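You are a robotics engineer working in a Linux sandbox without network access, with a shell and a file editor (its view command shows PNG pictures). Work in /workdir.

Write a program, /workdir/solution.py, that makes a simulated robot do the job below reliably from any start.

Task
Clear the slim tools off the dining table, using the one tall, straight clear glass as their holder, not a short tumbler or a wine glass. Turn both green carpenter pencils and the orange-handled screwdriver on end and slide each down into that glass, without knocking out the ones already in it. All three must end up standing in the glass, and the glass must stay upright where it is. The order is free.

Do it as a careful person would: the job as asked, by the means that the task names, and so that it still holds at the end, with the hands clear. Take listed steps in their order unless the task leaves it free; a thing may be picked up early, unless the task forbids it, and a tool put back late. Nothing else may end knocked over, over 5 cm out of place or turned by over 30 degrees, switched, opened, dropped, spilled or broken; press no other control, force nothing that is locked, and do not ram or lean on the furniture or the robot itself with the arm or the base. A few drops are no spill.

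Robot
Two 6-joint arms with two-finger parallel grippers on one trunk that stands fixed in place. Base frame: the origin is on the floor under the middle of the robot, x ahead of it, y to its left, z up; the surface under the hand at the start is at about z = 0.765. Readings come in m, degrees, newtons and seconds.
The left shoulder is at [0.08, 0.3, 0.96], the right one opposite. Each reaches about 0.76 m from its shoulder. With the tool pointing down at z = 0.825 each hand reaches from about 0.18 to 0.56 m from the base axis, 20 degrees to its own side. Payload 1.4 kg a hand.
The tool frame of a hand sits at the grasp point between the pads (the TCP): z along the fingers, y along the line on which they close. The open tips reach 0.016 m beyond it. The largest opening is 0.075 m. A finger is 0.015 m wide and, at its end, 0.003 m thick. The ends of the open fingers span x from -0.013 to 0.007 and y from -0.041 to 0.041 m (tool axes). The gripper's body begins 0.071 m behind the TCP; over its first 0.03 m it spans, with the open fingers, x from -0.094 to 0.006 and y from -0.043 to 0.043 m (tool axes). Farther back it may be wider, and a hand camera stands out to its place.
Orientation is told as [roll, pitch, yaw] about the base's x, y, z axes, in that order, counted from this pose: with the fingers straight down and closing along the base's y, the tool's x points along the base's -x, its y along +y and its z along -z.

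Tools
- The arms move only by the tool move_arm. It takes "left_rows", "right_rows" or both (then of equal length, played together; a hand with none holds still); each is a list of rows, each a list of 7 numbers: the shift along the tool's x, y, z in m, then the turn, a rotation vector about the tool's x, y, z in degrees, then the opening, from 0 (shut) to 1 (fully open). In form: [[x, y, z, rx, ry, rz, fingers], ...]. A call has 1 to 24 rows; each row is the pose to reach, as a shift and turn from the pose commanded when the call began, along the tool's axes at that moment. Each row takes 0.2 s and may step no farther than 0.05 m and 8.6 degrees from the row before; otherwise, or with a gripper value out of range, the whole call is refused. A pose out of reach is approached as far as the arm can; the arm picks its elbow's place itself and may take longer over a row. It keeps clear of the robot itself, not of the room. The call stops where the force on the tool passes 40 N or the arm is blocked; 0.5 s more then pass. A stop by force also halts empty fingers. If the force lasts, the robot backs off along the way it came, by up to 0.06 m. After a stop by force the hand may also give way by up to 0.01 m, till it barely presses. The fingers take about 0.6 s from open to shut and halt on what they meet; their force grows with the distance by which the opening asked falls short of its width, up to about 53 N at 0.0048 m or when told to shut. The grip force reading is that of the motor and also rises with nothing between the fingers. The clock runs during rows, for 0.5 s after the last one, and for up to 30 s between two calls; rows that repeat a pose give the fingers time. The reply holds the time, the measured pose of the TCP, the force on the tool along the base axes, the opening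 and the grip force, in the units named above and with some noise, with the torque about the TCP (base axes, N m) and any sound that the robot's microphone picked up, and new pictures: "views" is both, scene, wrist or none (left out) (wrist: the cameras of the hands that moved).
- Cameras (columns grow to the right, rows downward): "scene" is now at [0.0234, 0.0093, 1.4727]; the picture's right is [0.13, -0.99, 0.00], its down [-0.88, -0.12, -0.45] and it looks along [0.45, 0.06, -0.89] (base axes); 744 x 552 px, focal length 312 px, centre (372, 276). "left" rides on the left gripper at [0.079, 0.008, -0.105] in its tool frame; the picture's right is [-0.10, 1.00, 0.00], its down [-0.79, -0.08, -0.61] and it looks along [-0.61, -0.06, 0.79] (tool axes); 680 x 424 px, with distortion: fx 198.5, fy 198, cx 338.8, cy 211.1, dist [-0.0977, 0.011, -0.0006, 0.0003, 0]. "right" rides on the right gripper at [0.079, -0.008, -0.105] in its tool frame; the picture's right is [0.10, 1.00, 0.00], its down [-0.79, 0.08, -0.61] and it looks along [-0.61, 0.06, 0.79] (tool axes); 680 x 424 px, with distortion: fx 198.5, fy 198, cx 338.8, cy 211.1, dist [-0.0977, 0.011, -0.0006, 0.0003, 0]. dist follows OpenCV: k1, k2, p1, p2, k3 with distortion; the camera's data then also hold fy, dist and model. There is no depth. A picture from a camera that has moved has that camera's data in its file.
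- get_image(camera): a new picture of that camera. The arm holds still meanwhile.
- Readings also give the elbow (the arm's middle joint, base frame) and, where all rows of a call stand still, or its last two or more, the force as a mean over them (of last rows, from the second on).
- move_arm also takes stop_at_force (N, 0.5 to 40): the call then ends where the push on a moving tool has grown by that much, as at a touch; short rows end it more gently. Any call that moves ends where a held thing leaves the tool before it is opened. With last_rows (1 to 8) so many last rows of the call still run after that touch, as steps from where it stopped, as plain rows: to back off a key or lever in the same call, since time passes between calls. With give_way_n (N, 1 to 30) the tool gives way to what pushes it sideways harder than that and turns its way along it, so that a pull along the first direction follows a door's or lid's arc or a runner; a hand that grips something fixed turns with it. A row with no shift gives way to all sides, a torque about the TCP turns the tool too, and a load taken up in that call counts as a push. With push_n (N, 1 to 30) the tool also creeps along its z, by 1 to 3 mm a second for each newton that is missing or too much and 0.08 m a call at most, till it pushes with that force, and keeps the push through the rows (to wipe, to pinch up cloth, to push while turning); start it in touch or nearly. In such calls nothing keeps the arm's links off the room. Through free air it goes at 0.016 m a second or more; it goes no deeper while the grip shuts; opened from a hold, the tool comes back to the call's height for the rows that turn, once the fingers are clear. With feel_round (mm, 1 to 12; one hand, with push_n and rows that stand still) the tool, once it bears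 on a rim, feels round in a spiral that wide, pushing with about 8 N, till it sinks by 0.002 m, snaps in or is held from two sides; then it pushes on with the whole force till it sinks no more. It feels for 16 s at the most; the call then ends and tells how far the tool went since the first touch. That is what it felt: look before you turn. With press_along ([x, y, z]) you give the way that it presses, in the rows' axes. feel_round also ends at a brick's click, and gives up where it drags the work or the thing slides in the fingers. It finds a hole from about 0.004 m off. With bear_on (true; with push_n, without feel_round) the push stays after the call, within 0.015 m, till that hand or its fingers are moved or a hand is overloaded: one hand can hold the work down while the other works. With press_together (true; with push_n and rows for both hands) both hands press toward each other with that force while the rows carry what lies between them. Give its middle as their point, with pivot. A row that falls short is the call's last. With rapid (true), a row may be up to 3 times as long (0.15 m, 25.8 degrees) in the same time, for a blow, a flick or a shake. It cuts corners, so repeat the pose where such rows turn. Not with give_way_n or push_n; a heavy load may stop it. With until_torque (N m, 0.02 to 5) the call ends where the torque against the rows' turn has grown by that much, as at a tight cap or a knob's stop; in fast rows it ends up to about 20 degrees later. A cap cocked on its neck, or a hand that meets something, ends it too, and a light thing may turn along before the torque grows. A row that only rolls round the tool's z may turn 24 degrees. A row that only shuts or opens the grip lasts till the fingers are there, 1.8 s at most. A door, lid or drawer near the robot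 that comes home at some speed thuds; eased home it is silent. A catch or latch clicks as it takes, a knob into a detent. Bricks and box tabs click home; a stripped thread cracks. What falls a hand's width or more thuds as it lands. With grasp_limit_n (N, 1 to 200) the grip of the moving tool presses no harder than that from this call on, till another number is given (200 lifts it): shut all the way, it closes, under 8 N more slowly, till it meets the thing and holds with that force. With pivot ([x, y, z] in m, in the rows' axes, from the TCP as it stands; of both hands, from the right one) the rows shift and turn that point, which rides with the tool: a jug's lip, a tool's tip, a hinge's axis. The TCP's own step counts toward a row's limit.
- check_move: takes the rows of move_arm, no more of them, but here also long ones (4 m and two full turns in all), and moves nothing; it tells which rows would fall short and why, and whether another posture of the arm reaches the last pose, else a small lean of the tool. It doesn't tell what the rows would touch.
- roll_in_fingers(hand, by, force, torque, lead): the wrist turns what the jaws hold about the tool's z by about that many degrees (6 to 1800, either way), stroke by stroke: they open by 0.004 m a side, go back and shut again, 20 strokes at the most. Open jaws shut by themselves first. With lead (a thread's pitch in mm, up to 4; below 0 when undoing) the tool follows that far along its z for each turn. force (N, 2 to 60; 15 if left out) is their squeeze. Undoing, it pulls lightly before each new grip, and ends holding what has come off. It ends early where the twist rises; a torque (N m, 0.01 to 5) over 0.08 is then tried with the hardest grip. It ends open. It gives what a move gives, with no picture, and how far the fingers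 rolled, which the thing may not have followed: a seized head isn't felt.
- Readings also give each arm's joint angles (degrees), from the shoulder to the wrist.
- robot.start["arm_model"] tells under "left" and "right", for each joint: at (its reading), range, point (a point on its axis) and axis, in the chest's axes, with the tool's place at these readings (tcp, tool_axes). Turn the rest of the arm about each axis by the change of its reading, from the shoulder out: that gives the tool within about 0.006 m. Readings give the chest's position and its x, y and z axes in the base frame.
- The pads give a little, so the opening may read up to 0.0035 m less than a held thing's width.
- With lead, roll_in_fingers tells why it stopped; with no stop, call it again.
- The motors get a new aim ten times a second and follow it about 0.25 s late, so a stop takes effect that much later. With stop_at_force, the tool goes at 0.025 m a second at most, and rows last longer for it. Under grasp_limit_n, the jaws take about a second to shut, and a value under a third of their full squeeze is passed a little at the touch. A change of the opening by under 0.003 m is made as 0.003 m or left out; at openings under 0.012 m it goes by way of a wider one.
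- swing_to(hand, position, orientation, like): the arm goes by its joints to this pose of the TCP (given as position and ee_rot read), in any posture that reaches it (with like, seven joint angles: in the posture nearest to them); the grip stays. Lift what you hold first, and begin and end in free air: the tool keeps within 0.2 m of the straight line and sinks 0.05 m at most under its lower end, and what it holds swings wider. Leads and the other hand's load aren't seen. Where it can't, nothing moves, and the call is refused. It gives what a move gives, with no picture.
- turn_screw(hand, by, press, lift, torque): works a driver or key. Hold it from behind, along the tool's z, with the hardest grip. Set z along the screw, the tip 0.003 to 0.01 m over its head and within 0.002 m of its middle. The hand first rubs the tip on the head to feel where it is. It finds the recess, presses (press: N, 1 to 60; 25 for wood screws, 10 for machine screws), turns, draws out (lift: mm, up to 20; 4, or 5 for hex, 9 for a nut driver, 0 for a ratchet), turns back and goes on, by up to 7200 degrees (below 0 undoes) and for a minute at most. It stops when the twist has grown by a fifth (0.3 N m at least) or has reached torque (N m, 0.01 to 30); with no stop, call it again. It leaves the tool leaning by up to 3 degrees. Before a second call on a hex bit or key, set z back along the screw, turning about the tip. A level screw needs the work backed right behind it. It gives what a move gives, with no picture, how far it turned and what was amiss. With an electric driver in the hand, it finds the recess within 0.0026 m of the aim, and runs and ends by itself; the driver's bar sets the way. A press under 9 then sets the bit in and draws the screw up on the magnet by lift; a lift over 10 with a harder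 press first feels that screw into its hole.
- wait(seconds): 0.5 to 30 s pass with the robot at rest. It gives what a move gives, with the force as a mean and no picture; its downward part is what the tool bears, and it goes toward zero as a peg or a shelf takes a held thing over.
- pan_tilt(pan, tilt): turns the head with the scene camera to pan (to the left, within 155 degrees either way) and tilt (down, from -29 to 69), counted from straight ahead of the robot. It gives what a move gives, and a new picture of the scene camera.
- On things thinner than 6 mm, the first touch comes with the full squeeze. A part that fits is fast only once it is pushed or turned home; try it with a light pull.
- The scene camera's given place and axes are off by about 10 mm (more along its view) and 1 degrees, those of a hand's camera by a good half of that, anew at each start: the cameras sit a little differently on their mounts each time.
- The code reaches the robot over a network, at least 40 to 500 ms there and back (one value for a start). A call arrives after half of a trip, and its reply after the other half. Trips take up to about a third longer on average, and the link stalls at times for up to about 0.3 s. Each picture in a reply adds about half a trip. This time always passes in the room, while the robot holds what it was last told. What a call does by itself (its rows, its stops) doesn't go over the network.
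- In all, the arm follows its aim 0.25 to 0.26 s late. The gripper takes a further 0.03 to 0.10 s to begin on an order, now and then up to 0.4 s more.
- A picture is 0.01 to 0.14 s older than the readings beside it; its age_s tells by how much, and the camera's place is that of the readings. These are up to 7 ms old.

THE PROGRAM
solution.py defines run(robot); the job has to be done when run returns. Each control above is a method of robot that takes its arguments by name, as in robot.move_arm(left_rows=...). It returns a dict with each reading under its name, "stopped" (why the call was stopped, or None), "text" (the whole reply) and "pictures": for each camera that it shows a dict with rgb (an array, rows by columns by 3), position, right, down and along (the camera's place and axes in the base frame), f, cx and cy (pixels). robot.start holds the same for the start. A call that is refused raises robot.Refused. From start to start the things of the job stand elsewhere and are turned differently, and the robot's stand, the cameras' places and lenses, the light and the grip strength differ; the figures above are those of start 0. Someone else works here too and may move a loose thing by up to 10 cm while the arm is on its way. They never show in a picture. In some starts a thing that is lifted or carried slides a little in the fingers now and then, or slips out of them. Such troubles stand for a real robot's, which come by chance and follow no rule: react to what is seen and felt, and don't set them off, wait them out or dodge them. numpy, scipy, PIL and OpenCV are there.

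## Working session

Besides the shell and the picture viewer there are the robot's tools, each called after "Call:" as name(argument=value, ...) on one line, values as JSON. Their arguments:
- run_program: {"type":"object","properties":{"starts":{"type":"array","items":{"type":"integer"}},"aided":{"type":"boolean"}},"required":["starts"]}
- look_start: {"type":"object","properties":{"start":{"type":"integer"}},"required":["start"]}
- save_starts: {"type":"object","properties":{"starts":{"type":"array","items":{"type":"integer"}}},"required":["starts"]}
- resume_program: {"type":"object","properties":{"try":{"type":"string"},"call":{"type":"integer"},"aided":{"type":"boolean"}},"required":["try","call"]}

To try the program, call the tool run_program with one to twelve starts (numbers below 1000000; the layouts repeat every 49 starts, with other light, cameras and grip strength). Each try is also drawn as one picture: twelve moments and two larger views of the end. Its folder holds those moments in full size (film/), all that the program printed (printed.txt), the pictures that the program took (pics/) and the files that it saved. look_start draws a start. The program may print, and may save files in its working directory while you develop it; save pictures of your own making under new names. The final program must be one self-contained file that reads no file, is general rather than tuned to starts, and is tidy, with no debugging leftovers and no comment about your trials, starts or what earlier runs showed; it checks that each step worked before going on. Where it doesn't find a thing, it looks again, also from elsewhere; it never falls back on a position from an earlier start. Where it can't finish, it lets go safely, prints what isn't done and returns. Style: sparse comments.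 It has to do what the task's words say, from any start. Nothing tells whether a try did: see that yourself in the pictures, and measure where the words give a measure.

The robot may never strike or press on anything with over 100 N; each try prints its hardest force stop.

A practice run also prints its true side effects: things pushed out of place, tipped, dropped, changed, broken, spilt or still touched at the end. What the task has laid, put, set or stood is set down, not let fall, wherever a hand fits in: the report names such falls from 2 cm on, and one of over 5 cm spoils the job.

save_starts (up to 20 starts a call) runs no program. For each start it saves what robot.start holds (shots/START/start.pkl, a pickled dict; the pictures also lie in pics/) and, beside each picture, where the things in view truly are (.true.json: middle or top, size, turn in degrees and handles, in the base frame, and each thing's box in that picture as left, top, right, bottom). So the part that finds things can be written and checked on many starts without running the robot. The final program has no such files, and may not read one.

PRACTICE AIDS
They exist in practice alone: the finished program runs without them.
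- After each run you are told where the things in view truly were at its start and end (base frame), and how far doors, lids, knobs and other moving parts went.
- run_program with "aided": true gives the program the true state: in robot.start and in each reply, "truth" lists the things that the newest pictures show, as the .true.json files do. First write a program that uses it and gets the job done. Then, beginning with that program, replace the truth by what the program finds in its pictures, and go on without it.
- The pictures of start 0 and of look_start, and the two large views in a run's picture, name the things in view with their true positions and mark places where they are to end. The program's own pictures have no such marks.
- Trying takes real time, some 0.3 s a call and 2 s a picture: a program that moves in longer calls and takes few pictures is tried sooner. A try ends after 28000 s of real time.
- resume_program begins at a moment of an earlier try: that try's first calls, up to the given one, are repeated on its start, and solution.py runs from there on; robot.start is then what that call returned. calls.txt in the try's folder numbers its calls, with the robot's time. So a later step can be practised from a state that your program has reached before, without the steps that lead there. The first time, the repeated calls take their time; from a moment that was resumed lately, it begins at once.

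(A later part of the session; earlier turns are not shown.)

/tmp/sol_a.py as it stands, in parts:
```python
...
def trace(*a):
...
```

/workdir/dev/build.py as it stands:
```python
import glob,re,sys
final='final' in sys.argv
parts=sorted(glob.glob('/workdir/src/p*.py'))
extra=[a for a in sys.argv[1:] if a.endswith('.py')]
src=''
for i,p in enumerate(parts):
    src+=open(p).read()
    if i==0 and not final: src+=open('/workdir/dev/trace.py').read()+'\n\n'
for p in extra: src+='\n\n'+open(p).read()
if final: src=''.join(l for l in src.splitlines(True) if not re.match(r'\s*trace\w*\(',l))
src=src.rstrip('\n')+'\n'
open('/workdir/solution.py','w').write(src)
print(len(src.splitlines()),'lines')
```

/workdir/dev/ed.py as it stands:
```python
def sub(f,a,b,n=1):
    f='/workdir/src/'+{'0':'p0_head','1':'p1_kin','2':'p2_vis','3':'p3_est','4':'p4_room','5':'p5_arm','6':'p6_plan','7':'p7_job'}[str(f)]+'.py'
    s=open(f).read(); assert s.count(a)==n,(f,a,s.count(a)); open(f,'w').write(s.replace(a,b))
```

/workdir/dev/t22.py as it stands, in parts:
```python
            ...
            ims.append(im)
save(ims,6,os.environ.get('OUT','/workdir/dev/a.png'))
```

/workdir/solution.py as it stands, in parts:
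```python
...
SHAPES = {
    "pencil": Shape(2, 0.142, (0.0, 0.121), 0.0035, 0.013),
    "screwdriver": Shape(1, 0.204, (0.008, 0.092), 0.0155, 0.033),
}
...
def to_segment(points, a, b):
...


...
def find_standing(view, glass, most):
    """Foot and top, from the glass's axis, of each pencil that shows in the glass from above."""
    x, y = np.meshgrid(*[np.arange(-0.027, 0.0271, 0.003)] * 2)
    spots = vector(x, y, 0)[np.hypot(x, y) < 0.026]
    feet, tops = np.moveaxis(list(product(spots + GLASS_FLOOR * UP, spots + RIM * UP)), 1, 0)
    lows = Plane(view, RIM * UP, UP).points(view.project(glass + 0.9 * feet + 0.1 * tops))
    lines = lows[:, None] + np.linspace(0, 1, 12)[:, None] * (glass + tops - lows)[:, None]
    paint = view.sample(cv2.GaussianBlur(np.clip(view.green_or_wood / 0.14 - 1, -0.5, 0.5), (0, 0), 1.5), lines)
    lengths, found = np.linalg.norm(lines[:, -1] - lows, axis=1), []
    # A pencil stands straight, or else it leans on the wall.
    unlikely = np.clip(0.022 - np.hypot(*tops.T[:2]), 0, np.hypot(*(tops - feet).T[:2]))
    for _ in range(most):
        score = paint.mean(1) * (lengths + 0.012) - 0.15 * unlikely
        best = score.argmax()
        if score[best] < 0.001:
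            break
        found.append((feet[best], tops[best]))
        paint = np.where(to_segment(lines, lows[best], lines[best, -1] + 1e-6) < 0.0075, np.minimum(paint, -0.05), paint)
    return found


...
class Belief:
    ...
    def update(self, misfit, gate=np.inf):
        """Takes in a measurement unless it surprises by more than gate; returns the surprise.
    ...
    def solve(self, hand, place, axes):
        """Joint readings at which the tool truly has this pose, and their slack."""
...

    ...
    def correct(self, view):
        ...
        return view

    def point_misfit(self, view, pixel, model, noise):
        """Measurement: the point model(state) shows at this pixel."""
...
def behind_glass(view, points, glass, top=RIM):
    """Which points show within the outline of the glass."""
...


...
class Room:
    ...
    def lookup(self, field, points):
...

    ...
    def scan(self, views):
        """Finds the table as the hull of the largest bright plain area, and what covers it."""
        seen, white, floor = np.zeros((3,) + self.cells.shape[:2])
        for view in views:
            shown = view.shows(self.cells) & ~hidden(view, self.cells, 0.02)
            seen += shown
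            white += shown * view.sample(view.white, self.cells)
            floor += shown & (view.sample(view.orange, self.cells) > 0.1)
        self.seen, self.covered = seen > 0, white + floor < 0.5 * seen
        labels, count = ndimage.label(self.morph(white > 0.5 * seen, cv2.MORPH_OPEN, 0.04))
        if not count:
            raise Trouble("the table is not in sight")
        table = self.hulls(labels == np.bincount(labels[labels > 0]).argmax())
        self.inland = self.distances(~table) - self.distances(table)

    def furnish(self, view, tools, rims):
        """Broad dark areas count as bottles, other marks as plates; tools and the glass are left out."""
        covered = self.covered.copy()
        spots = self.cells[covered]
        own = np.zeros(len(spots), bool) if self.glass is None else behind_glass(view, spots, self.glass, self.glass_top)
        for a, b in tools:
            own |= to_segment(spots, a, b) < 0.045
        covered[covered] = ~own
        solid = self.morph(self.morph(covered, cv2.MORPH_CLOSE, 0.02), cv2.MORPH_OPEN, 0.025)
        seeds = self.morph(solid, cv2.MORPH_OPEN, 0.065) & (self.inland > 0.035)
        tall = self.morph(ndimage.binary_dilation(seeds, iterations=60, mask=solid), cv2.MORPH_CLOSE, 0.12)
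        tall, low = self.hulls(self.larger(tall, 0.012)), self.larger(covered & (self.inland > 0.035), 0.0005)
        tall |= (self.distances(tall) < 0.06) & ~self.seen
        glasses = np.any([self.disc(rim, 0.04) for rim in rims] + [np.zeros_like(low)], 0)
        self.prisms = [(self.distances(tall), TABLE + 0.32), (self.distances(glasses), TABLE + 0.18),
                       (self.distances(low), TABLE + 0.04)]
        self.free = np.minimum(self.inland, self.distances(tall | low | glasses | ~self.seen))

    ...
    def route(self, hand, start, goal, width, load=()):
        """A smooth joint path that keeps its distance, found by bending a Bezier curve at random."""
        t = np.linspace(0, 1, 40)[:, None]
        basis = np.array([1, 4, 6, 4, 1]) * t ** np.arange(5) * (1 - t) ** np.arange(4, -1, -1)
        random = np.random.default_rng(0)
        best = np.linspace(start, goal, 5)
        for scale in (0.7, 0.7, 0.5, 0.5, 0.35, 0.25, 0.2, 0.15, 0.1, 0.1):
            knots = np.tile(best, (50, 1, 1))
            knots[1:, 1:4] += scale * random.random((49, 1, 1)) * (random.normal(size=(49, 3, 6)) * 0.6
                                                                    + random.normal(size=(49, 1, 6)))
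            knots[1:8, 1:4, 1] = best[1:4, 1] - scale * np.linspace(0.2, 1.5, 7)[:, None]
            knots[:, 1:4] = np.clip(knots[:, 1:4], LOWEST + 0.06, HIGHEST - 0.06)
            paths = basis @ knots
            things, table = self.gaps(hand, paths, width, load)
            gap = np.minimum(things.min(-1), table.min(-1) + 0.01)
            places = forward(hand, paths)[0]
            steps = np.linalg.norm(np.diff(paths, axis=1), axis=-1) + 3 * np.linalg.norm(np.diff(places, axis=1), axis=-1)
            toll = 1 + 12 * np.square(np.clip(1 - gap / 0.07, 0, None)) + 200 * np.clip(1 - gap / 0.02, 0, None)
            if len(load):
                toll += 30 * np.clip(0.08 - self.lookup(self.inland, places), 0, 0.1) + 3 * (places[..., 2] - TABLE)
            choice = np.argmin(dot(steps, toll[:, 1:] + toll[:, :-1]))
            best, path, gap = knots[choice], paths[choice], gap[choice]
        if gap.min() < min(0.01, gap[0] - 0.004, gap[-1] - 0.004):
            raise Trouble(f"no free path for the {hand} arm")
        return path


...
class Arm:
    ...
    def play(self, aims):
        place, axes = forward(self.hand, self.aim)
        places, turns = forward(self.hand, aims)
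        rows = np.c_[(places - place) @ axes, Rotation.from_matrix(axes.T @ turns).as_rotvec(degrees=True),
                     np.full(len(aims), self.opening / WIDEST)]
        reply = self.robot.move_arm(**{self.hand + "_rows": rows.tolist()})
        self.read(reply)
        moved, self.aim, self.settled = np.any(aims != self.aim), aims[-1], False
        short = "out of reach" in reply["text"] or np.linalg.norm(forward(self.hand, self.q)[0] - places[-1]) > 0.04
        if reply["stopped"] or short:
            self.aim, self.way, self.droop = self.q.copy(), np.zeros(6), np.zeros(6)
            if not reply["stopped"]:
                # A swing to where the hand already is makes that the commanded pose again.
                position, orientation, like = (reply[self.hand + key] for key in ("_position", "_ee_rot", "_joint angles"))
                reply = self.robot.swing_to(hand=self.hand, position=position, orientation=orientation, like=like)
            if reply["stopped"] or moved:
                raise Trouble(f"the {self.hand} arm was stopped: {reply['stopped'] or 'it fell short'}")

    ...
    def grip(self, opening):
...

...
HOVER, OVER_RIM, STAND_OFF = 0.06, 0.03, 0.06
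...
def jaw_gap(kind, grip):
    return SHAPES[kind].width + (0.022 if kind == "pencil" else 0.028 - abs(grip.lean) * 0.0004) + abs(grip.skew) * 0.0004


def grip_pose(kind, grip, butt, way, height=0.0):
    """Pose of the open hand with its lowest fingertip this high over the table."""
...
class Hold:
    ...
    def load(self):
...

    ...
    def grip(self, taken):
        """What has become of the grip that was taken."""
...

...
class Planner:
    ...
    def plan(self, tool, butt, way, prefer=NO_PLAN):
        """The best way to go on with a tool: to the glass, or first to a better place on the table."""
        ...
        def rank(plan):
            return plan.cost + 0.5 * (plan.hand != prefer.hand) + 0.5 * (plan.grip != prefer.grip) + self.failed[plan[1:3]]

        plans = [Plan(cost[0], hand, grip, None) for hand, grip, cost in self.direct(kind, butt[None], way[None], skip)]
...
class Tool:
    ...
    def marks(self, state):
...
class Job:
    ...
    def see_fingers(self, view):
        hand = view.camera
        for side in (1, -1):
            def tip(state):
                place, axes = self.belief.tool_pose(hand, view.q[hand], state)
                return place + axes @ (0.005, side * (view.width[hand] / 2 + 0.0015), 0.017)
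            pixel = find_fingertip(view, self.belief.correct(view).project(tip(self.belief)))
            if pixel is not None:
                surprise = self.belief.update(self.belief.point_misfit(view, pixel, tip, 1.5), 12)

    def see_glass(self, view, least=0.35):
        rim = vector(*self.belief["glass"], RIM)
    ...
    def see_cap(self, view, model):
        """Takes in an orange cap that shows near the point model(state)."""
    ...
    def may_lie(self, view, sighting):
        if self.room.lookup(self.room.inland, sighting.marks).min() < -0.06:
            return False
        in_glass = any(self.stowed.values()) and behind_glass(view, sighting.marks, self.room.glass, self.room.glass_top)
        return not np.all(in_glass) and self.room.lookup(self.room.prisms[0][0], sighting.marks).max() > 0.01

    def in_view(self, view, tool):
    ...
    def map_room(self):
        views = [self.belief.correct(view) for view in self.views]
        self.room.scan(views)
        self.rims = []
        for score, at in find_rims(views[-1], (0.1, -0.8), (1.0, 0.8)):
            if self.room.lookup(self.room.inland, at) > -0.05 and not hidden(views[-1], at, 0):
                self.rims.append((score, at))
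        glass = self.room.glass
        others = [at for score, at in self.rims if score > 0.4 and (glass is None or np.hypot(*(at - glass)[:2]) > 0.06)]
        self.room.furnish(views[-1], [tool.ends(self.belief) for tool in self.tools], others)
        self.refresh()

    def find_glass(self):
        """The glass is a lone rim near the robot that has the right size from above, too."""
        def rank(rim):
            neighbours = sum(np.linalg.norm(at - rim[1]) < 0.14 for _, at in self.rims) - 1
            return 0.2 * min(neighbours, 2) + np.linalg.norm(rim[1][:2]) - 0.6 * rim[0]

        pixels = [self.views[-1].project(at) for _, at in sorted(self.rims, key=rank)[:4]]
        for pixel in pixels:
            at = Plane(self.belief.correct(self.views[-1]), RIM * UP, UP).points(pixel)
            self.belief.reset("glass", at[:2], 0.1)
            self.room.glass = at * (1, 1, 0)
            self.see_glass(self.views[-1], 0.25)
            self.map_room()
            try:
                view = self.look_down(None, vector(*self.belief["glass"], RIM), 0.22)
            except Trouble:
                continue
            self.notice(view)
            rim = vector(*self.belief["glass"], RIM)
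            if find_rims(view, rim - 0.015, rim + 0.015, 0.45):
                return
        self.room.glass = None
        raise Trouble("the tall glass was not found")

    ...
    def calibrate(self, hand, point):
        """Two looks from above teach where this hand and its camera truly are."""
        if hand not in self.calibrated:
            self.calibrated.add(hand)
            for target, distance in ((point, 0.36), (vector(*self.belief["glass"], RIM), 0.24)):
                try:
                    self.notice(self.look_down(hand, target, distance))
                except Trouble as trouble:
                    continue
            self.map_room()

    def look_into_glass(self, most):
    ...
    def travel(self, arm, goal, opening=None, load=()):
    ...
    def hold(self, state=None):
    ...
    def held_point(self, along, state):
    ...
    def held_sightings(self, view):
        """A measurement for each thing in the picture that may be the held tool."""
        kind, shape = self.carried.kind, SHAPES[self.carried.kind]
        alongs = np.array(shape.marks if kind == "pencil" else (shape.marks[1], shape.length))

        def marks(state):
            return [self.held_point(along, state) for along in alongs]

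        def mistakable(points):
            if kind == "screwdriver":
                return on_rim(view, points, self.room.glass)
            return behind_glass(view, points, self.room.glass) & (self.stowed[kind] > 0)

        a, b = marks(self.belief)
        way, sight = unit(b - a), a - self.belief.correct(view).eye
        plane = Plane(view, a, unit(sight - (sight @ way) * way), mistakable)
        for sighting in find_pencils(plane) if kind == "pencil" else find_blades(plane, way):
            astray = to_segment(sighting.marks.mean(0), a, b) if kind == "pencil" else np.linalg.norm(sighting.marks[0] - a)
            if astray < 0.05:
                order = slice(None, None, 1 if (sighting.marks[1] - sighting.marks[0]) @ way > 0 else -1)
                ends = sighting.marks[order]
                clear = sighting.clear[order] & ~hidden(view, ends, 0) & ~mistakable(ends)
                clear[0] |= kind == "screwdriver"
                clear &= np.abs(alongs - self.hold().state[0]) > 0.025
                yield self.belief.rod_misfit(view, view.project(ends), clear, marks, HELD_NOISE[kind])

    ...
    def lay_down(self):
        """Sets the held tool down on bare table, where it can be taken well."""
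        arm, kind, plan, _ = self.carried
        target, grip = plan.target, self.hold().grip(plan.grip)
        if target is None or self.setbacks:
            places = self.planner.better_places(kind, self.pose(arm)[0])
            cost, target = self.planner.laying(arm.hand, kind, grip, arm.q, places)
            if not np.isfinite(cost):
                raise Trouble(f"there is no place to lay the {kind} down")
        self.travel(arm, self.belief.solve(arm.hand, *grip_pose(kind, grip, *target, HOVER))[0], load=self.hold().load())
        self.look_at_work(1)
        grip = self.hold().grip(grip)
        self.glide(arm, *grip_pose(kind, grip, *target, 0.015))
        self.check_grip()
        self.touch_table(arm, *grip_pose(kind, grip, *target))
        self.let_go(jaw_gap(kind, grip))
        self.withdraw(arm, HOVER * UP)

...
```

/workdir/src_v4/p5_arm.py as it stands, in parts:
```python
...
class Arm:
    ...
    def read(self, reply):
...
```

```bash
cd /workdir/dev; python3 - <<'E'
from ed import sub
sub(2,'''        paint = np.where(to_segment(lines, lows[best], lines[best, -1] + 1e-6) < 0.0075, np.minimum(paint, -0.05), paint)
''','''        spent = to_segment(lines, lows[best], lines[best, -1] + 1e-6) < 0.0075
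        paint = np.where(spent, np.minimum(paint, -0.05), paint)
''')
sub(4,'''        own = np.zeros(len(spots), bool) if self.glass is None else behind_glass(view, spots, self.glass, self.glass_top)
''','''        own = np.zeros(len(spots), bool)
        if self.glass is not None:
            own |= behind_glass(view, spots, self.glass, self.glass_top)
''')
sub(4,'''            steps = np.linalg.norm(np.diff(paths, axis=1), axis=-1) + 3 * np.linalg.norm(np.diff(places, axis=1), axis=-1)
''','''            steps = np.linalg.norm(np.diff(paths, axis=1), axis=-1)
            steps += 3 * np.linalg.norm(np.diff(places, axis=1), axis=-1)
''')
sub(5,'''                position, orientation, like = (reply[self.hand + key] for key in ("_position", "_ee_rot", "_joint angles"))
                reply = self.robot.swing_to(hand=self.hand, position=position, orientation=orientation, like=like)
''','''                reply = self.robot.swing_to(hand=self.hand, position=reply[self.hand + "_position"],
                                            orientation=reply[self.hand + "_ee_rot"],
                                            like=reply[self.hand + "_joint angles"])
''')
sub(6,'''    return SHAPES[kind].width + (0.022 if kind == "pencil" else 0.028 - abs(grip.lean) * 0.0004) + abs(grip.skew) * 0.0004
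''','''    spare = 0.022 if kind == "pencil" else 0.028 - abs(grip.lean) * 0.0004
    return SHAPES[kind].width + spare + abs(grip.skew) * 0.0004
''')
sub(6,'''            return plan.cost + 0.5 * (plan.hand != prefer.hand) + 0.5 * (plan.grip != prefer.grip) + self.failed[plan[1:3]]
''','''            change = 0.5 * (plan.hand != prefer.hand) + 0.5 * (plan.grip != prefer.grip)
            return plan.cost + change + self.failed[plan.hand, plan.grip]
''')
sub(7,'''        if self.room.lookup(self.room.inland, sighting.marks).min() < -0.06:
            return False
        in_glass = any(self.stowed.values()) and behind_glass(view, sighting.marks, self.room.glass, self.room.glass_top)
        return not np.all(in_glass) and self.room.lookup(self.room.prisms[0][0], sighting.marks).max() > 0.01
''','''        room, marks = self.room, sighting.marks
        if room.lookup(room.inland, marks).min() < -0.06:
            return False
        in_glass = any(self.stowed.values()) and behind_glass(view, marks, room.glass, room.glass_top).all()
        return not in_glass and room.lookup(room.prisms[0][0], marks).max() > 0.01
''')
sub(7,'''        glass = self.room.glass
        others = [at for score, at in self.rims if score > 0.4 and (glass is None or np.hypot(*(at - glass)[:2]) > 0.06)]
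''','''        others = [at for score, at in self.rims if score > 0.4]
        if self.room.glass is not None:
            others = [at for at in others if np.linalg.norm((at - self.room.glass)[:2]) > 0.06]
''')
sub(7,'''            astray = to_segment(sighting.marks.mean(0), a, b) if kind == "pencil" else np.linalg.norm(sighting.marks[0] - a)
''','''            if kind == "pencil":
                astray = to_segment(sighting.marks.mean(0), a, b)
            else:
                astray = np.linalg.norm(sighting.marks[0] - a)
''')
sub(7,'''            for view in views:
                self.see_cap(self.belief.correct(view), lambda state: self.held_point(self.hold().shape.marks[1], state))
''','''            cap = SHAPES["screwdriver"].marks[1]
            for view in views:
                self.see_cap(self.belief.correct(view), lambda state: self.held_point(cap, state))
''')
sub(7,'''        self.travel(arm, self.belief.solve(arm.hand, *grip_pose(kind, grip, *target, HOVER))[0], load=self.hold().load())
''','''        over_target = self.belief.solve(arm.hand, *grip_pose(kind, grip, *target, HOVER))[0]
        self.travel(arm, over_target, load=self.hold().load())
''')
sub(7,'''                surprise = self.belief.update(self.belief.point_misfit(view, pixel, tip, 1.5), 12)
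                trace("   fingertip", side, surprise)
''','''                self.belief.update(self.belief.point_misfit(view, pixel, tip, 1.5), 12)
''')
sub(7,'''                except Trouble as trouble:
                    trace("   no look", trouble)
                    continue
''','''                except Trouble:
                    trace("   no look")
                    continue
''')
E
cd ..; python3 dev/build.py final; awk 'length>120{print FILENAME":"FNR": "length": "$0}' solution.py; grep -n "trace\|truth\|open(" solution.py; python3 -m py_compile solution.py && echo ok; grep -c "#" solution.py; grep -n "#" solution.py
```

```text
1689 lines
ok
24
15:# Lengths run from the butt. The marks are the ends of the green paint, or the orange caps.
62:# Arm model
77:# Balls (x, y, z, radius) that cover the links, keyed by their frame in chain().
162:# Pictures
164:# marks: the butt's end first; clear: which marks are in plain view; sure: evidence for that order.
416:    # A pencil stands straight, or else it leans on the wall.
458:# Estimation
569:# Obstacles and paths
727:# Motion
753:                # A swing to where the hand already is makes that the commanded pose again.
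795:# Choice of grips
797:# at: the fingertips' place along the tool; side: +1 with the camera toward the tool's tip; angles in degrees:
798:# tilt of the fingers toward the camera's side, lean about the tool's axis, skew about the vertical.
952:            # Let go with a lean, it falls against the wall and leaves the middle free.
1032:# The job
1078:    # Looking
1132:        # Only the head is far enough to tell a shifted glass from other rings by its size.
1167:                # Either the tool was nudged, or the arm sags otherwise in this posture.
1323:    # Moving
1372:    # Handling
1489:            # It may have swung in the fingers; the cap tells where to seek the shaft next time.
1504:        # Shift and yaw stay small between the pads.
1589:                # The handle rests on a pencil: rocking it tips that pencil toward the wall.
1628:    # The whole
```

Call:
run_program(starts=[86,88,98,101,102,103,104,105,107,110,111,132])

```text
start 86: the program ran to its end; ended at 574 s after 240 calls; force stops 0; side effects: none; picture: runs/028_start86/film.png
truly, at the start (base frame, m): carpenter pencil middle [0.333, -0.36, 0.768], turned -49.0 degrees; tall glass middle [0.406, -0.136, 0.84], turned -48.0 degrees; carpenter pencil middle [0.485, -0.378, 0.768], turned 8.0 degrees; cross screwdriver middle [0.409, 0.15, 0.78], turned 143.0 degrees; vegetable oil bottle middle [0.6, -0.536, 0.905], turned 101.0 degrees; lid middle [0.6, -0.536, 1.036], turned 101.0 degrees; elderflower bottle middle [0.6, -0.624, 0.918], turned 109.0 degrees; lid middle [0.6, -0.624, 1.06], turned 109.0 degrees; blue-rimmed plate middle [0.785, 0.15, 0.786], turned 89.0 degrees; blue-rimmed plate middle [0.784, 0.15, 0.78], turned 91.0 degrees; blue-rimmed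 plate middle [0.784, 0.151, 0.773], turned 91.0 degrees; bottle tray middle [0.6, -0.67, 0.775], turned 90.0 degrees
truly, at the end (base frame, m): carpenter pencil middle [0.408, -0.126, 0.847], turned -105.0 degrees; tall glass middle [0.406, -0.136, 0.84], turned -48.0 degrees; carpenter pencil middle [0.408, -0.134, 0.847], turned -124.0 degrees; cross screwdriver middle [0.406, -0.139, 0.877], turned 152.0 degrees
All three stand in the glass.

start 88: the program ran to its end; ended at 599 s after 280 calls; force stops 0; side effects: none; picture: runs/028_start88/film.png
truly, at the start (base frame, m): carpenter pencil middle [0.435, -0.355, 0.768], turned -73.0 degrees; tall glass middle [0.412, -0.223, 0.84], turned -10.0 degrees; carpenter pencil middle [0.517, -0.445, 0.768], turned -113.0 degrees; cross screwdriver middle [0.359, -0.038, 0.78], turned 40.0 degrees; vegetable oil bottle middle [0.6, -0.586, 0.905], turned 101.0 degrees; elderflower bottle middle [0.6, -0.674, 0.918], turned 109.0 degrees; condiment bottle middle [0.6, -0.762, 0.885], turned 85.0 degrees; bottle tray middle [0.6, -0.72, 0.775], turned 90.0 degrees; lid middle [0.6, -0.586, 1.036], turned 101.0 degrees; blue-rimmed plate middle [0.785, 0.1, 0.786], turned 89.0 degrees; blue-rimmed plate middle [0.784, 0.1, 0.78], turned 91.0 degrees; blue-rimmed plate middle [0.784, 0.101, 0.773], turned 91.0 degrees
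truly, at the end (base frame, m): carpenter pencil middle [0.417, -0.214, 0.847], turned -116.0 degrees; tall glass middle [0.412, -0.223, 0.84], turned -10.0 degrees; carpenter pencil middle [0.419, -0.225, 0.847], turned -139.0 degrees; cross screwdriver middle [0.412, -0.228, 0.879], turned 131.0 degrees
Setback: the right arm was stopped: stopped in row 5 (right hand): the held thing left the tool; the commanded pose is now the measured one
Setback: the left arm was stopped: stopped in row 5 (left hand): the held thing left the tool; the commanded pose is now the measured one
All three stand in the glass.

start 98: the program ran to its end; ended at 490 s after 217 calls; force stops 0; side effects: none; picture: runs/028_start98/film.png
truly, at the start (base frame, m): carpenter pencil middle [0.249, -0.041, 0.768], turned -12.0 degrees; tall glass middle [0.377, 0.213, 0.84], turned 84.0 degrees; carpenter pencil middle [0.286, -0.272, 0.768], turned -42.0 degrees; cross screwdriver middle [0.398, 0.379, 0.78], turned -1.0 degrees; vegetable oil bottle middle [0.55, -0.586, 0.905], turned 101.0 degrees; lid middle [0.55, -0.586, 1.036], turned 101.0 degrees; elderflower bottle middle [0.55, -0.674, 0.918], turned 109.0 degrees; blue-rimmed plate middle [0.735, 0.1, 0.786], turned 89.0 degrees; blue-rimmed plate middle [0.734, 0.1, 0.78], turned 91.0 degrees; blue-rimmed plate middle [0.734, 0.101, 0.773], turned 91.0 degrees; lid middle [0.55, -0.674, 1.06], turned 109.0 degrees
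truly, at the end (base frame, m): tall glass middle [0.377, 0.212, 0.84], turned 84.0 degrees; carpenter pencil middle [0.371, 0.214, 0.847], turned 152.0 degrees; cross screwdriver middle [0.381, 0.216, 0.877], turned -99.0 degrees
All three stand in the glass.

start 101: the program ran to its end; ended at 405 s after 186 calls; force stops 0; side effects: none; picture: runs/028_start101/film.png
truly, at the start (base frame, m): carpenter pencil middle [0.289, -0.198, 0.768], turned -151.0 degrees; tall glass middle [0.453, -0.026, 0.84], turned -12.0 degrees; carpenter pencil middle [0.333, -0.331, 0.768], turned -31.0 degrees; cross screwdriver middle [0.36, 0.257, 0.78], turned -89.0 degrees; vegetable oil bottle middle [0.6, -0.636, 0.905], turned 101.0 degrees; lid middle [0.6, -0.636, 1.036], turned 101.0 degrees
truly, at the end (base frame, m): carpenter pencil middle [0.455, -0.014, 0.847], turned -101.0 degrees; tall glass middle [0.455, -0.027, 0.84], turned -15.0 degrees; carpenter pencil middle [0.448, -0.023, 0.847], turned 101.0 degrees; cross screwdriver middle [0.45, -0.031, 0.877], turned -2.0 degrees
Setback: the pencil is no longer where it was
All three stand in the glass.

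start 102: the program ran to its end; ended at 474 s after 204 calls; force stops 0; side effects: none; picture: runs/028_start102/film.png
truly, at the start (base frame, m): carpenter pencil middle [0.307, 0.074, 0.768], turned 120.0 degrees; tall glass middle [0.513, 0.3, 0.84], turned 0.0 degrees; carpenter pencil middle [0.5, -0.072, 0.768], turned -27.0 degrees; cross screwdriver middle [0.334, 0.313, 0.78], turned -180.0 degrees; vegetable oil bottle middle [0.6, -0.536, 0.905], turned 101.0 degrees; elderflower bottle middle [0.6, -0.624, 0.918], turned 109.0 degrees; blue-rimmed plate middle [0.785, 0.15, 0.786], turned 89.0 degrees; blue-rimmed plate middle [0.784, 0.15, 0.78], turned 91.0 degrees; blue-rimmed plate middle [0.784, 0.151, 0.773], turned 91.0 degrees; bottle tray middle [0.6, -0.67, 0.775], turned 90.0 degrees
truly, at the end (base frame, m): carpenter pencil middle [0.522, 0.29, 0.847], turned 110.0 degrees; tall glass middle [0.513, 0.3, 0.84], turned 0.0 degrees; carpenter pencil middle [0.507, 0.289, 0.847], turned 102.0 degrees; cross screwdriver middle [0.515, 0.305, 0.879], turned 127.0 degrees
All three stand in the glass.

start 103: the program ran to its end; ended at 586 s after 255 calls; force stops 0; side effects: none; picture: runs/028_start103/film.png
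truly, at the start (base frame, m): carpenter pencil middle [0.313, -0.059, 0.768], turned 135.0 degrees; tall glass middle [0.334, 0.164, 0.84], turned -38.0 degrees; carpenter pencil middle [0.422, -0.152, 0.768], turned 4.0 degrees; cross screwdriver middle [0.37, 0.32, 0.78], turned 2.0 degrees; vegetable oil bottle middle [0.6, -0.586, 0.905], turned 101.0 degrees; lid middle [0.6, -0.586, 1.036], turned 101.0 degrees; elderflower bottle middle [0.6, -0.674, 0.918], turned 109.0 degrees; blue-rimmed plate middle [0.785, 0.1, 0.786], turned 89.0 degrees; blue-rimmed plate middle [0.784, 0.1, 0.78], turned 91.0 degrees
truly, at the end (base frame, m): tall glass middle [0.334, 0.164, 0.84], turned -38.0 degrees; carpenter pencil middle [0.337, 0.16, 0.845], turned 42.0 degrees; cross screwdriver middle [0.325, 0.172, 0.878], turned -79.0 degrees
Setback: the left arm was stopped: stopped in row 8 (left hand): the held thing left the tool; the commanded pose is now the measured one
Setback: the pencil is no longer where it was
All three stand in the glass.

start 104: the program ran to its end; ended at 366 s after 176 calls; force stops 0; side effects: none; picture: runs/028_start104/film.png
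truly, at the start (base frame, m): carpenter pencil middle [0.381, -0.154, 0.768], turned 146.0 degrees; tall glass middle [0.479, -0.019, 0.84], turned -56.0 degrees; carpenter pencil middle [0.455, -0.349, 0.768], turned -101.0 degrees; cross screwdriver middle [0.575, 0.194, 0.78], turned -61.0 degrees; vegetable oil bottle middle [0.6, -0.536, 0.905], turned 101.0 degrees; lid middle [0.6, -0.536, 1.036], turned 101.0 degrees; elderflower bottle middle [0.6, -0.624, 0.918], turned 109.0 degrees; lid middle [0.6, -0.624, 1.06], turned 109.0 degrees; blue-rimmed plate middle [0.785, 0.15, 0.786], turned 89.0 degrees; blue-rimmed plate middle [0.784, 0.15, 0.78], turned 91.0 degrees; blue-rimmed plate middle [0.784, 0.151, 0.773], turned 91.0 degrees; bottle tray middle [0.6, -0.67, 0.775], turned 90.0 degrees
truly, at the end (base frame, m): carpenter pencil middle [0.485, -0.007, 0.847], turned -98.0 degrees; tall glass middle [0.479, -0.019, 0.84], turned -56.0 degrees; carpenter pencil middle [0.478, -0.012, 0.847], turned -78.0 degrees; cross screwdriver middle [0.482, -0.023, 0.879], turned 176.0 degrees
All three stand in the glass.

start 105: the program ran to its end; ended at 774 s after 323 calls; force stops 0; side effects: none; picture: runs/028_start105/film.png
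truly, at the start (base frame, m): carpenter pencil middle [0.364, -0.239, 0.768], turned 14.0 degrees; tall glass middle [0.399, -0.119, 0.84], turned -108.0 degrees; carpenter pencil middle [0.367, -0.445, 0.768], turned -115.0 degrees; cross screwdriver middle [0.342, 0.153, 0.78], turned -1.0 degrees; vegetable oil bottle middle [0.6, -0.586, 0.905], turned 101.0 degrees; lid middle [0.6, -0.586, 1.036], turned 101.0 degrees; elderflower bottle middle [0.6, -0.674, 0.918], turned 109.0 degrees; blue-rimmed plate middle [0.785, 0.1, 0.786], turned 89.0 degrees; blue-rimmed plate middle [0.784, 0.1, 0.78], turned 91.0 degrees
truly, at the end (base frame, m): carpenter pencil middle [0.403, -0.118, 0.846], turned -141.0 degrees; tall glass middle [0.399, -0.119, 0.84], turned -108.0 degrees; carpenter pencil middle [0.398, -0.107, 0.847], turned -62.0 degrees; cross screwdriver middle [0.391, -0.117, 0.877], turned -60.0 degrees
Setback: the pencil is no longer where it was
Setback: the right arm was stopped: stopped in row 6 (right hand): the held thing left the tool; the commanded pose is now the measured one
Setback: the right arm was stopped: stopped in row 6 (right hand): the held thing left the tool; the commanded pose is now the measured one
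Setback: the right arm was stopped: stopped in row 5 (right hand): the held thing left the tool; the commanded pose is now the measured one
All three stand in the glass.

start 107: the program ran to its end; ended at 528 s after 246 calls; force stops 0; side effects: none; picture: runs/028_start107/film.png
truly, at the start (base frame, m): carpenter pencil middle [0.372, -0.013, 0.768], turned -180.0 degrees; tall glass middle [0.445, 0.056, 0.84], turned 173.0 degrees; carpenter pencil middle [0.295, -0.058, 0.768], turned -12.0 degrees; cross screwdriver middle [0.453, 0.5, 0.78], turned 136.0 degrees; vegetable oil bottle middle [0.6, -0.486, 0.905], turned 101.0 degrees; elderflower bottle middle [0.6, -0.574, 0.918], turned 109.0 degrees; bottle tray middle [0.6, -0.62, 0.775], turned 90.0 degrees; blue-rimmed plate middle [0.785, 0.2, 0.786], turned 89.0 degrees; blue-rimmed plate middle [0.784, 0.2, 0.78], turned 91.0 degrees; condiment bottle middle [0.6, -0.662, 0.885], turned 85.0 degrees; blue-rimmed plate middle [0.784, 0.201, 0.773], turned 91.0 degrees
truly, at the end (base frame, m): carpenter pencil middle [0.449, 0.066, 0.847], turned -107.0 degrees; tall glass middle [0.445, 0.056, 0.84], turned 173.0 degrees; carpenter pencil middle [0.438, 0.06, 0.847], turned 106.0 degrees; cross screwdriver middle [0.439, 0.052, 0.877], turned -17.0 degrees
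Setback: the pencil is no longer where it was
Setback: the right arm was stopped: stopped in row 5 (right hand): the held thing left the tool; the commanded pose is now the measured one
All three stand in the glass.

start 110: the program ran to its end; ended at 431 s after 183 calls; force stops 0; side effects: none; picture: runs/028_start110/film.png
truly, at the start (base frame, m): carpenter pencil middle [0.366, -0.076, 0.768], turned 83.0 degrees; tall glass middle [0.527, 0.047, 0.84], turned 113.0 degrees; carpenter pencil middle [0.342, -0.232, 0.768], turned -172.0 degrees; cross screwdriver middle [0.359, 0.375, 0.78], turned -43.0 degrees; vegetable oil bottle middle [0.55, -0.486, 0.905], turned 101.0 degrees; elderflower bottle middle [0.55, -0.574, 0.918], turned 109.0 degrees; blue-rimmed plate middle [0.735, 0.2, 0.786], turned 89.0 degrees; blue-rimmed plate middle [0.734, 0.2, 0.78], turned 91.0 degrees; blue-rimmed plate middle [0.734, 0.201, 0.773], turned 91.0 degrees; bottle tray middle [0.55, -0.62, 0.775], turned 90.0 degrees; condiment bottle middle [0.55, -0.662, 0.885], turned 85.0 degrees; wine glass middle [0.788, -0.467, 0.852], turned 93.0 degrees
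truly, at the end (base frame, m): carpenter pencil middle [0.535, 0.055, 0.847], turned -116.0 degrees; tall glass middle [0.527, 0.047, 0.84], turned 113.0 degrees; carpenter pencil middle [0.522, 0.055, 0.847], turned -103.0 degrees; cross screwdriver middle [0.52, 0.047, 0.876], turned -48.0 degrees
All three stand in the glass.

start 111: the program ran to its end; ended at 577 s after 241 calls; force stops 0; side effects: none; picture: runs/028_start111/film.png
truly, at the start (base frame, m): carpenter pencil middle [0.321, -0.239, 0.768], turned -7.0 degrees; tall glass middle [0.459, -0.191, 0.84], turned 176.0 degrees; carpenter pencil middle [0.361, -0.41, 0.768], turned -164.0 degrees; cross screwdriver middle [0.265, 0.177, 0.78], turned 130.0 degrees; vegetable oil bottle middle [0.55, -0.536, 0.905], turned 101.0 degrees; lid middle [0.55, -0.536, 1.036], turned 101.0 degrees; elderflower bottle middle [0.55, -0.624, 0.918], turned 109.0 degrees; blue-rimmed plate middle [0.735, 0.15, 0.786], turned 89.0 degrees; blue-rimmed plate middle [0.734, 0.15, 0.78], turned 91.0 degrees; blue-rimmed plate middle [0.734, 0.151, 0.773], turned 91.0 degrees; bottle tray middle [0.55, -0.67, 0.775], turned 90.0 degrees; condiment bottle middle [0.55, -0.712, 0.885], turned 85.0 degrees; wine glass middle [0.788, -0.517, 0.852], turned 93.0 degrees
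truly, at the end (base frame, m): tall glass middle [0.459, -0.191, 0.84], turned 177.0 degrees; carpenter pencil middle [0.454, -0.177, 0.847], turned -132.0 degrees; cross screwdriver middle [0.45, -0.188, 0.878], turned -76.0 degrees
Setback: the screwdriver cannot be brought to the glass as it is held
Setback: the screwdriver cannot be brought to the glass as it is held
Setback: the screwdriver cannot be brought to the glass as it is held
All three stand in the glass.

start 132: the program ran to its end; ended at 363 s after 175 calls; force stops 0; side effects: none; picture: runs/028_start132/film.png
truly, at the start (base frame, m): carpenter pencil middle [0.407, -0.42, 0.768], turned -177.0 degrees; tall glass middle [0.505, -0.22, 0.84], turned -8.0 degrees; carpenter pencil middle [0.33, -0.562, 0.768], turned 35.0 degrees; cross screwdriver middle [0.328, 0.075, 0.78], turned -94.0 degrees; vegetable oil bottle middle [0.55, -0.586, 0.905], turned 101.0 degrees; lid middle [0.55, -0.586, 1.036], turned 101.0 degrees; elderflower bottle middle [0.55, -0.674, 0.918], turned 109.0 degrees; blue-rimmed plate middle [0.735, 0.1, 0.786], turned 89.0 degrees; blue-rimmed plate middle [0.734, 0.1, 0.78], turned 91.0 degrees; blue-rimmed plate middle [0.734, 0.101, 0.773], turned 91.0 degrees; lid middle [0.55, -0.674, 1.06], turned 109.0 degrees
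truly, at the end (base frame, m): carpenter pencil middle [0.512, -0.209, 0.847], turned -111.0 degrees; tall glass middle [0.505, -0.22, 0.84], turned -8.0 degrees; carpenter pencil middle [0.512, -0.22, 0.847], turned -159.0 degrees; cross screwdriver middle [0.503, -0.225, 0.878], turned 147.0 degrees
All three stand in the glass.
```

View /workdir/runs/028_start111/film.png

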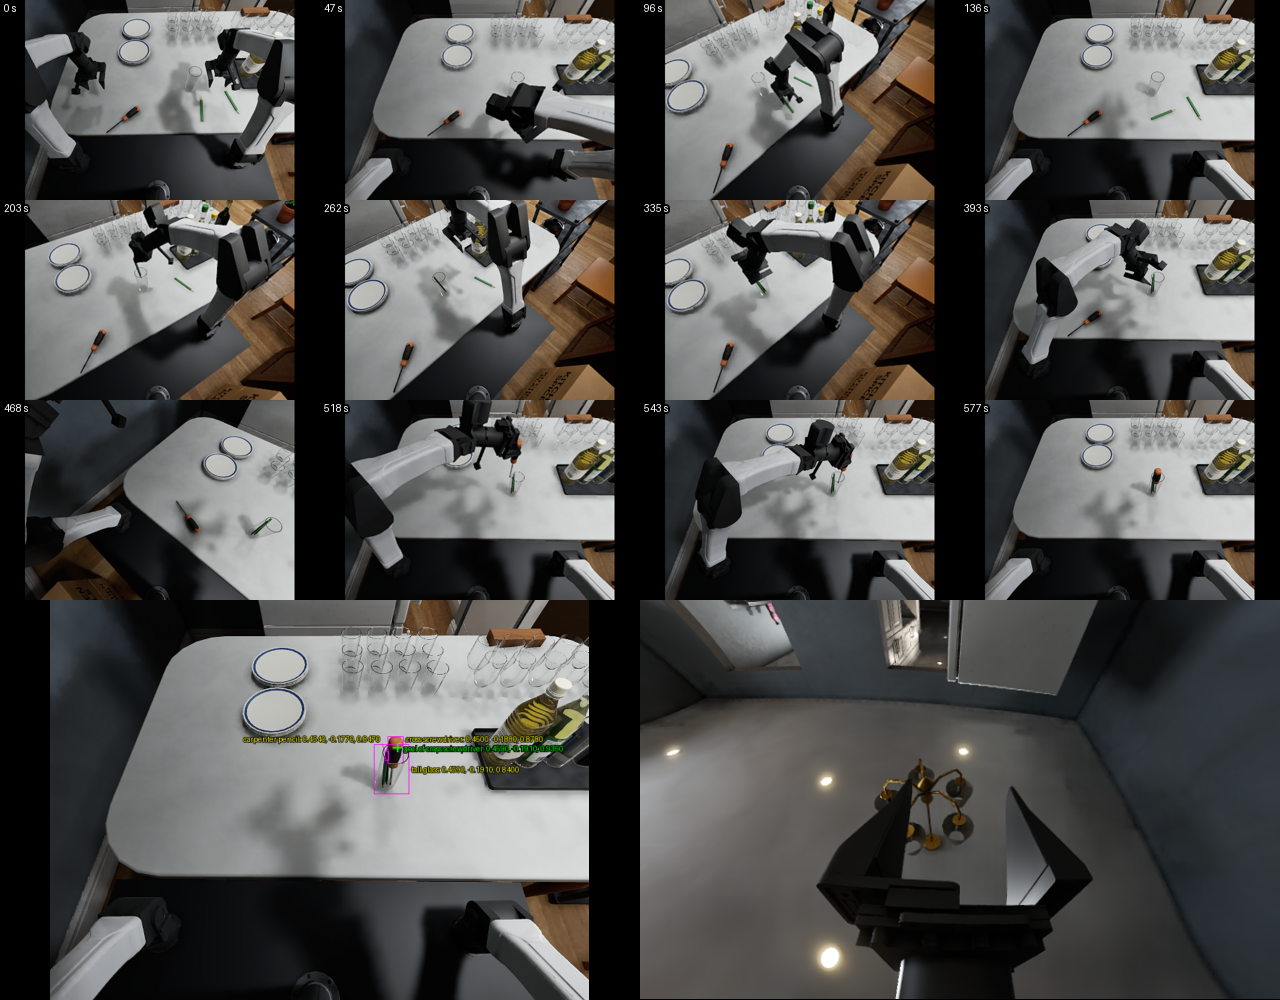

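```bash
cd /workdir; ls runs/028_start111 runs/028_start111/film; ls runs/028_start111/pics | tail -12; cat dev/nudge.py | head -30
```

```text
runs/028_start111:
calls.txt
film
film.png
pics
printed.txt
solution.py

runs/028_start111/film:
00_0s.png
01_47s.png
02_96s.png
03_136s.png
04_203s.png
05_262s.png
06_335s.png
07_393s.png
08_468s.png
09_518s.png
10_543s.png
11_577s.png
243_left.json
243_left.png
251_scene.json
251_scene.png
252_left.json
252_left.png
268_scene.json
268_scene.png
269_scene.json
269_scene.png
270_scene.json
270_scene.png
import sys,glob,pickle,re,numpy as np
for d in sorted(glob.glob('/workdir/runs/'+sys.argv[1]+'*/replies.pkl')):
    R=[]
    with open(d,'rb') as f:
        while True:
            try: R.append(pickle.load(f))
            except EOFError: break
    log=open(d.replace('replies.pkl','log.txt')).read()
    prev=None; out=[]
    for i,r in enumerate(R):
        for t in r.get('truth') or []:
            if t['name']=='tall glass':
                cur=(tuple(t['centre']),t.get('tilt'))
                if prev and cur!=prev and (cur[1] or np.linalg.norm(np.subtract(cur[0],prev[0]))>0.0015): out.append((i+1,(np.subtract(cur[0],prev[0])*1000).round(0)[:2].tolist(),cur[1]))
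                prev=cur
    if out and len(out)<12:
        print(d.split('/')[3],out)
        c=out[0][0]
        ent=[m for m in re.findall(r'\[\s*(\d+)[^\]]*\]\s+(entry.*|standing.*|heading.*)',log) if int(m[0])<c]
        print('    ',re.sub(' +',' ',' | '.join(f'{a} {b}' for a,b in ent[-5:])))
        print('    ',re.sub(' +',' ',' | '.join(f'{a} {b}' for a,b in re.findall(r'\[\s*(\d+)[^\]]*\]\s+(down.*|RELEASE.*)',log) if c-3<=int(a)<=c+2)))
        print('    ',re.sub(' +',' ',[b for a,b in re.findall(r'\[\s*(\d+)[^\]]*\]\s+(hold.*)',log) if int(a)<=c][-1])[:130], re.sub(' +',' ',[b for a,b in re.findall(r'\[\s*(\d+)[^\]]*\]\s+look both.*(glass \[.*)',log) if int(a)<=c][-1]))
```

```bash
cd /workdir; cat runs/028_start111/pics/270_scene.json | head -c 900; echo; cat > dev/zoom.py <<'E'
import sys,glob,json,numpy as np,cv2
# usage: zoom.py run:x,y ...   crops round the glass in the last pictures of a try
rows=[]
for a in sys.argv[1:]:
    run,xy=a.split(':'); g=np.array([*map(float,xy.split(',')),0.86])
    sc=sorted(glob.glob(f'/workdir/runs/{run}/pics/*_scene.png'))
    files=sc[-3:]
    # the last look into the glass by a hand, and the last head picture before the screwdriver went in
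    hands=sorted(glob.glob(f'/workdir/runs/{run}/pics/*_left.png')+glob.glob(f'/workdir/runs/{run}/pics/*_right.png'))
    files=hands[-3:]+files
    row=[]
    for f in files:
        j=json.load(open(f[:-4]+'.json')); im=cv2.imread(f)
        d=g-np.array(j['position']); l=np.array([d@j['right'],d@j['down'],d@j['along']])
        n=l[:2]/l[2]
        if 'dist' in j and j['dist']: r2=n@n; n=n*(1+j['dist'][0]*r2+j['dist'][1]*r2*r2)
        p=n*j['f']+[j['cx'],j['cy']]; h=int(0.12*j['f']/np.linalg.norm(d))
        c=cv2.getRectSubPix(im,(2*h,2*h),tuple(map(float,p)))
        c=cv2.resize(c,(260,260),interpolation=cv2.INTER_CUBIC)
        cv2.putText(c,run[4:]+' '+f.split('/')[-1][:-4],(3,14),0,0.45,(0,255,255),1)
        row.append(c)
    rows.append(np.hstack(row))
cv2.imwrite('/workdir/dev/a.png',np.vstack(rows))
E
python3 dev/zoom.py 028_start98:0.377,0.212 028_start103:0.334,0.164 028_start111:0.459,-0.191
```

```text
{"position": [0.0255, 0.0, 1.474], "right": [0.0, -1.0, 0.0], "down": [-0.8829, 0.0, -0.4696], "along": [0.4696, 0.0, -0.8829], "f": 382.1, "cx": 372.0, "cy": 276.0, "age_s": 0.048}
```

View /workdir/dev/a.png

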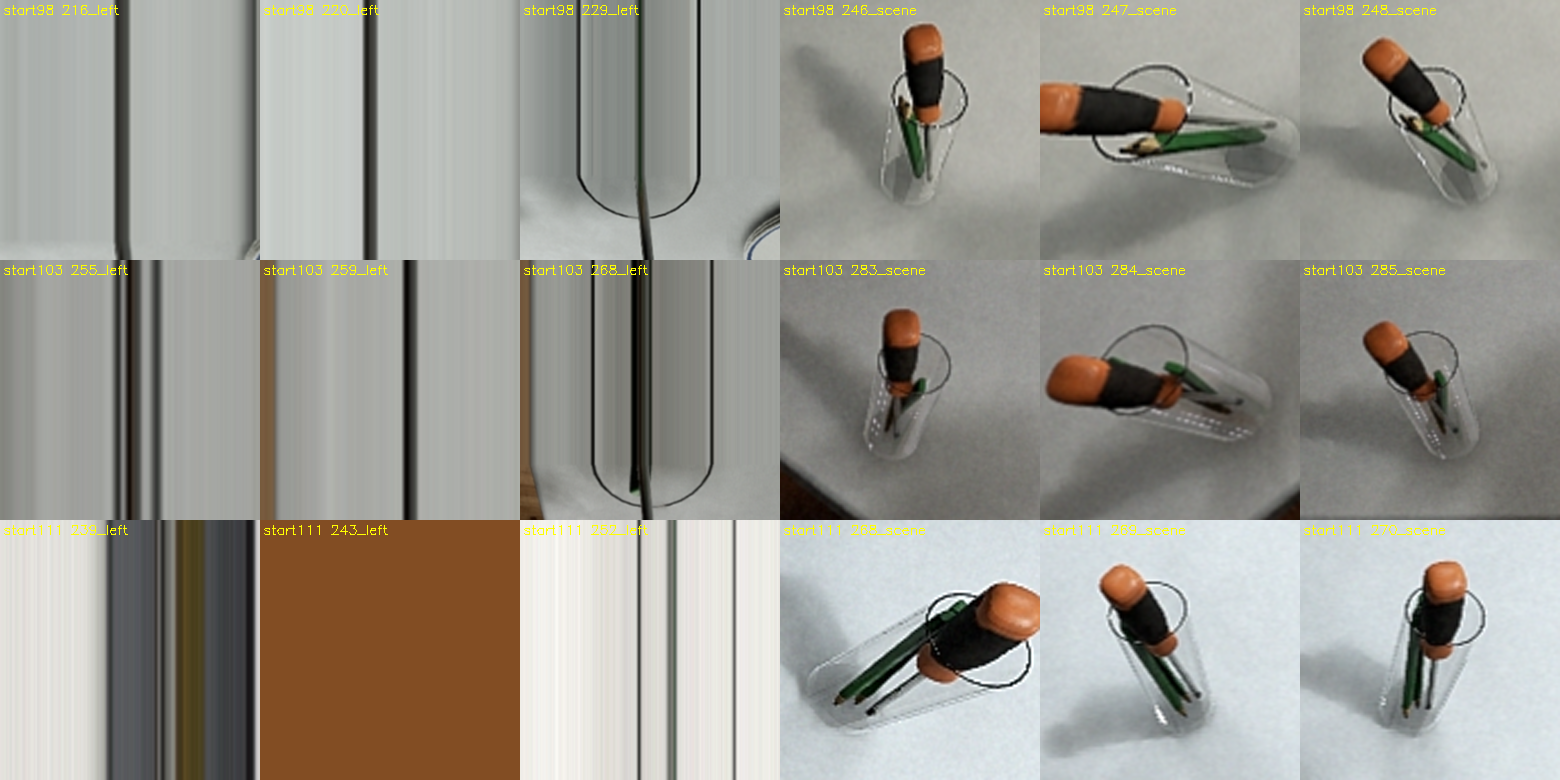

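```bash
cd /workdir; python3 - <<'E'
s=open('dev/zoom.py').read()
a=s.index("    # the last look"); b=s.index("    row=[]")
s=s[:a]+'''    num=[int(f.split('/')[-1][:3]) for f in sc]
    tri=[i for i in range(len(sc)-2) if num[i+2]==num[i]+2]
    files=sc[tri[-2]:tri[-2]+3]+files
'''+s[b:]
open('dev/zoom.py','w').write(s)
E
python3 dev/zoom.py 028_start98:0.377,0.212 028_start103:0.334,0.164
```

```text
(no output)
```

View /workdir/dev/a.png

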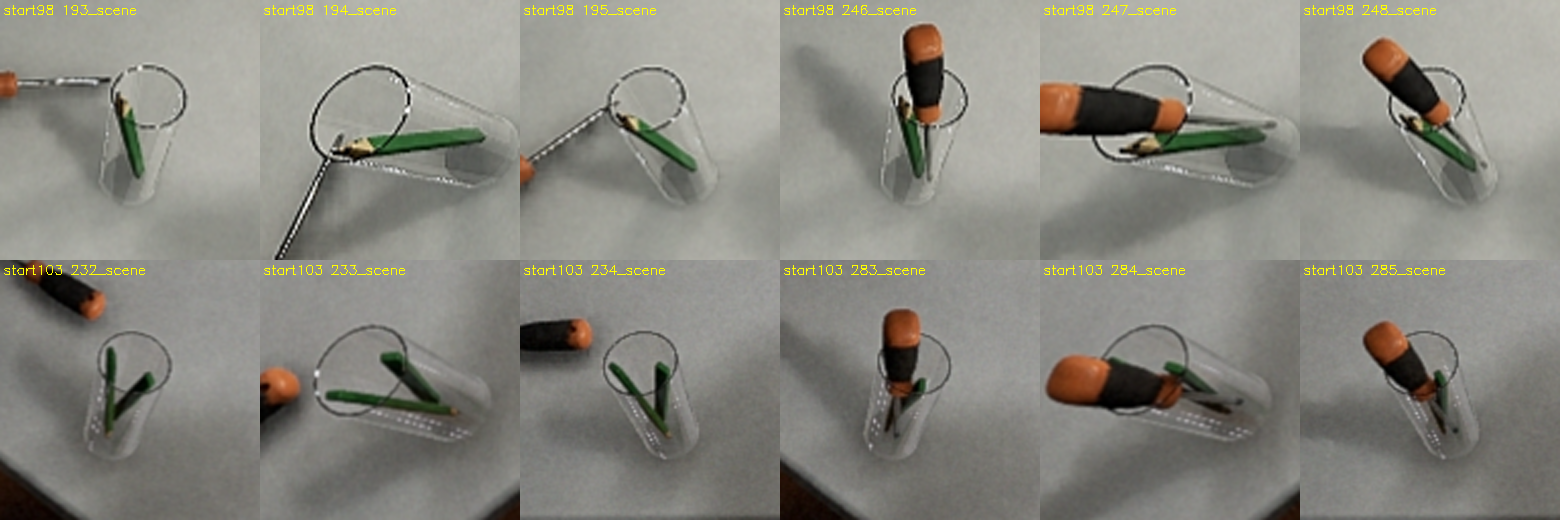

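```bash
cd /workdir; sed -n 165,215p runs/028_start111/calls.txt | cut -c1-150; ls runs/028_start111/pics | grep png | tail -32 | tr '\n' ' '
```

```text
165 413.7 s wait
166 414.0 s get_image
167 415.7 s move_arm
168 416.9 s move_arm
169 418.5 s move_arm
170 420.3 s move_arm
171 426.1 s move_arm
172 428.9 s wait
173 429.1 s get_image
174 429.7 s get_image
175 432.3 s move_arm
176 433.7 s move_arm
177 435.1 s move_arm
178 445.0 s move_arm
179 447.8 s wait
180 448.1 s get_image
181 448.6 s get_image
182 450.8 s move_arm
183 452.2 s move_arm
184 453.4 s move_arm
185 455.0 s move_arm
186 456.8 s move_arm
187 462.1 s move_arm
188 466.6 s move_arm
189 468.3 s pan_tilt
190 470.8 s pan_tilt
191 472.8 s pan_tilt
192 486.9 s move_arm
193 487.2 s get_image
194 490.4 s wait
195 490.8 s get_image
196 496.6 s move_arm
197 499.4 s wait
198 499.7 s get_image
199 501.6 s move_arm
200 504.4 s wait
201 504.6 s get_image
202 506.4 s move_arm
203 507.6 s move_arm
204 508.8 s move_arm
205 510.4 s move_arm
206 512.2 s move_arm
207 518.5 s move_arm
208 521.3 s wait
209 521.5 s get_image
210 522.1 s get_image
211 526.4 s move_arm
212 529.1 s wait
213 529.4 s get_image
214 530.0 s get_image
215 533.0 s move_arm
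152_scene.png 153_right.png 168_right.png 172_scene.png 173_scene.png 174_scene.png 178_left.png 182_left.png 184_scene.png 186_left.png 190_left.png 193_left.png 201_scene.png 202_left.png 208_scene.png 209_left.png 217_scene.png 218_scene.png 219_scene.png 221_scene.png 223_left.png 226_left.png 229_left.png 238_scene.png 239_left.png 242_scene.png 243_left.png 251_scene.png 252_left.png 268_scene.png 269_scene.png 270_scene.png 
```

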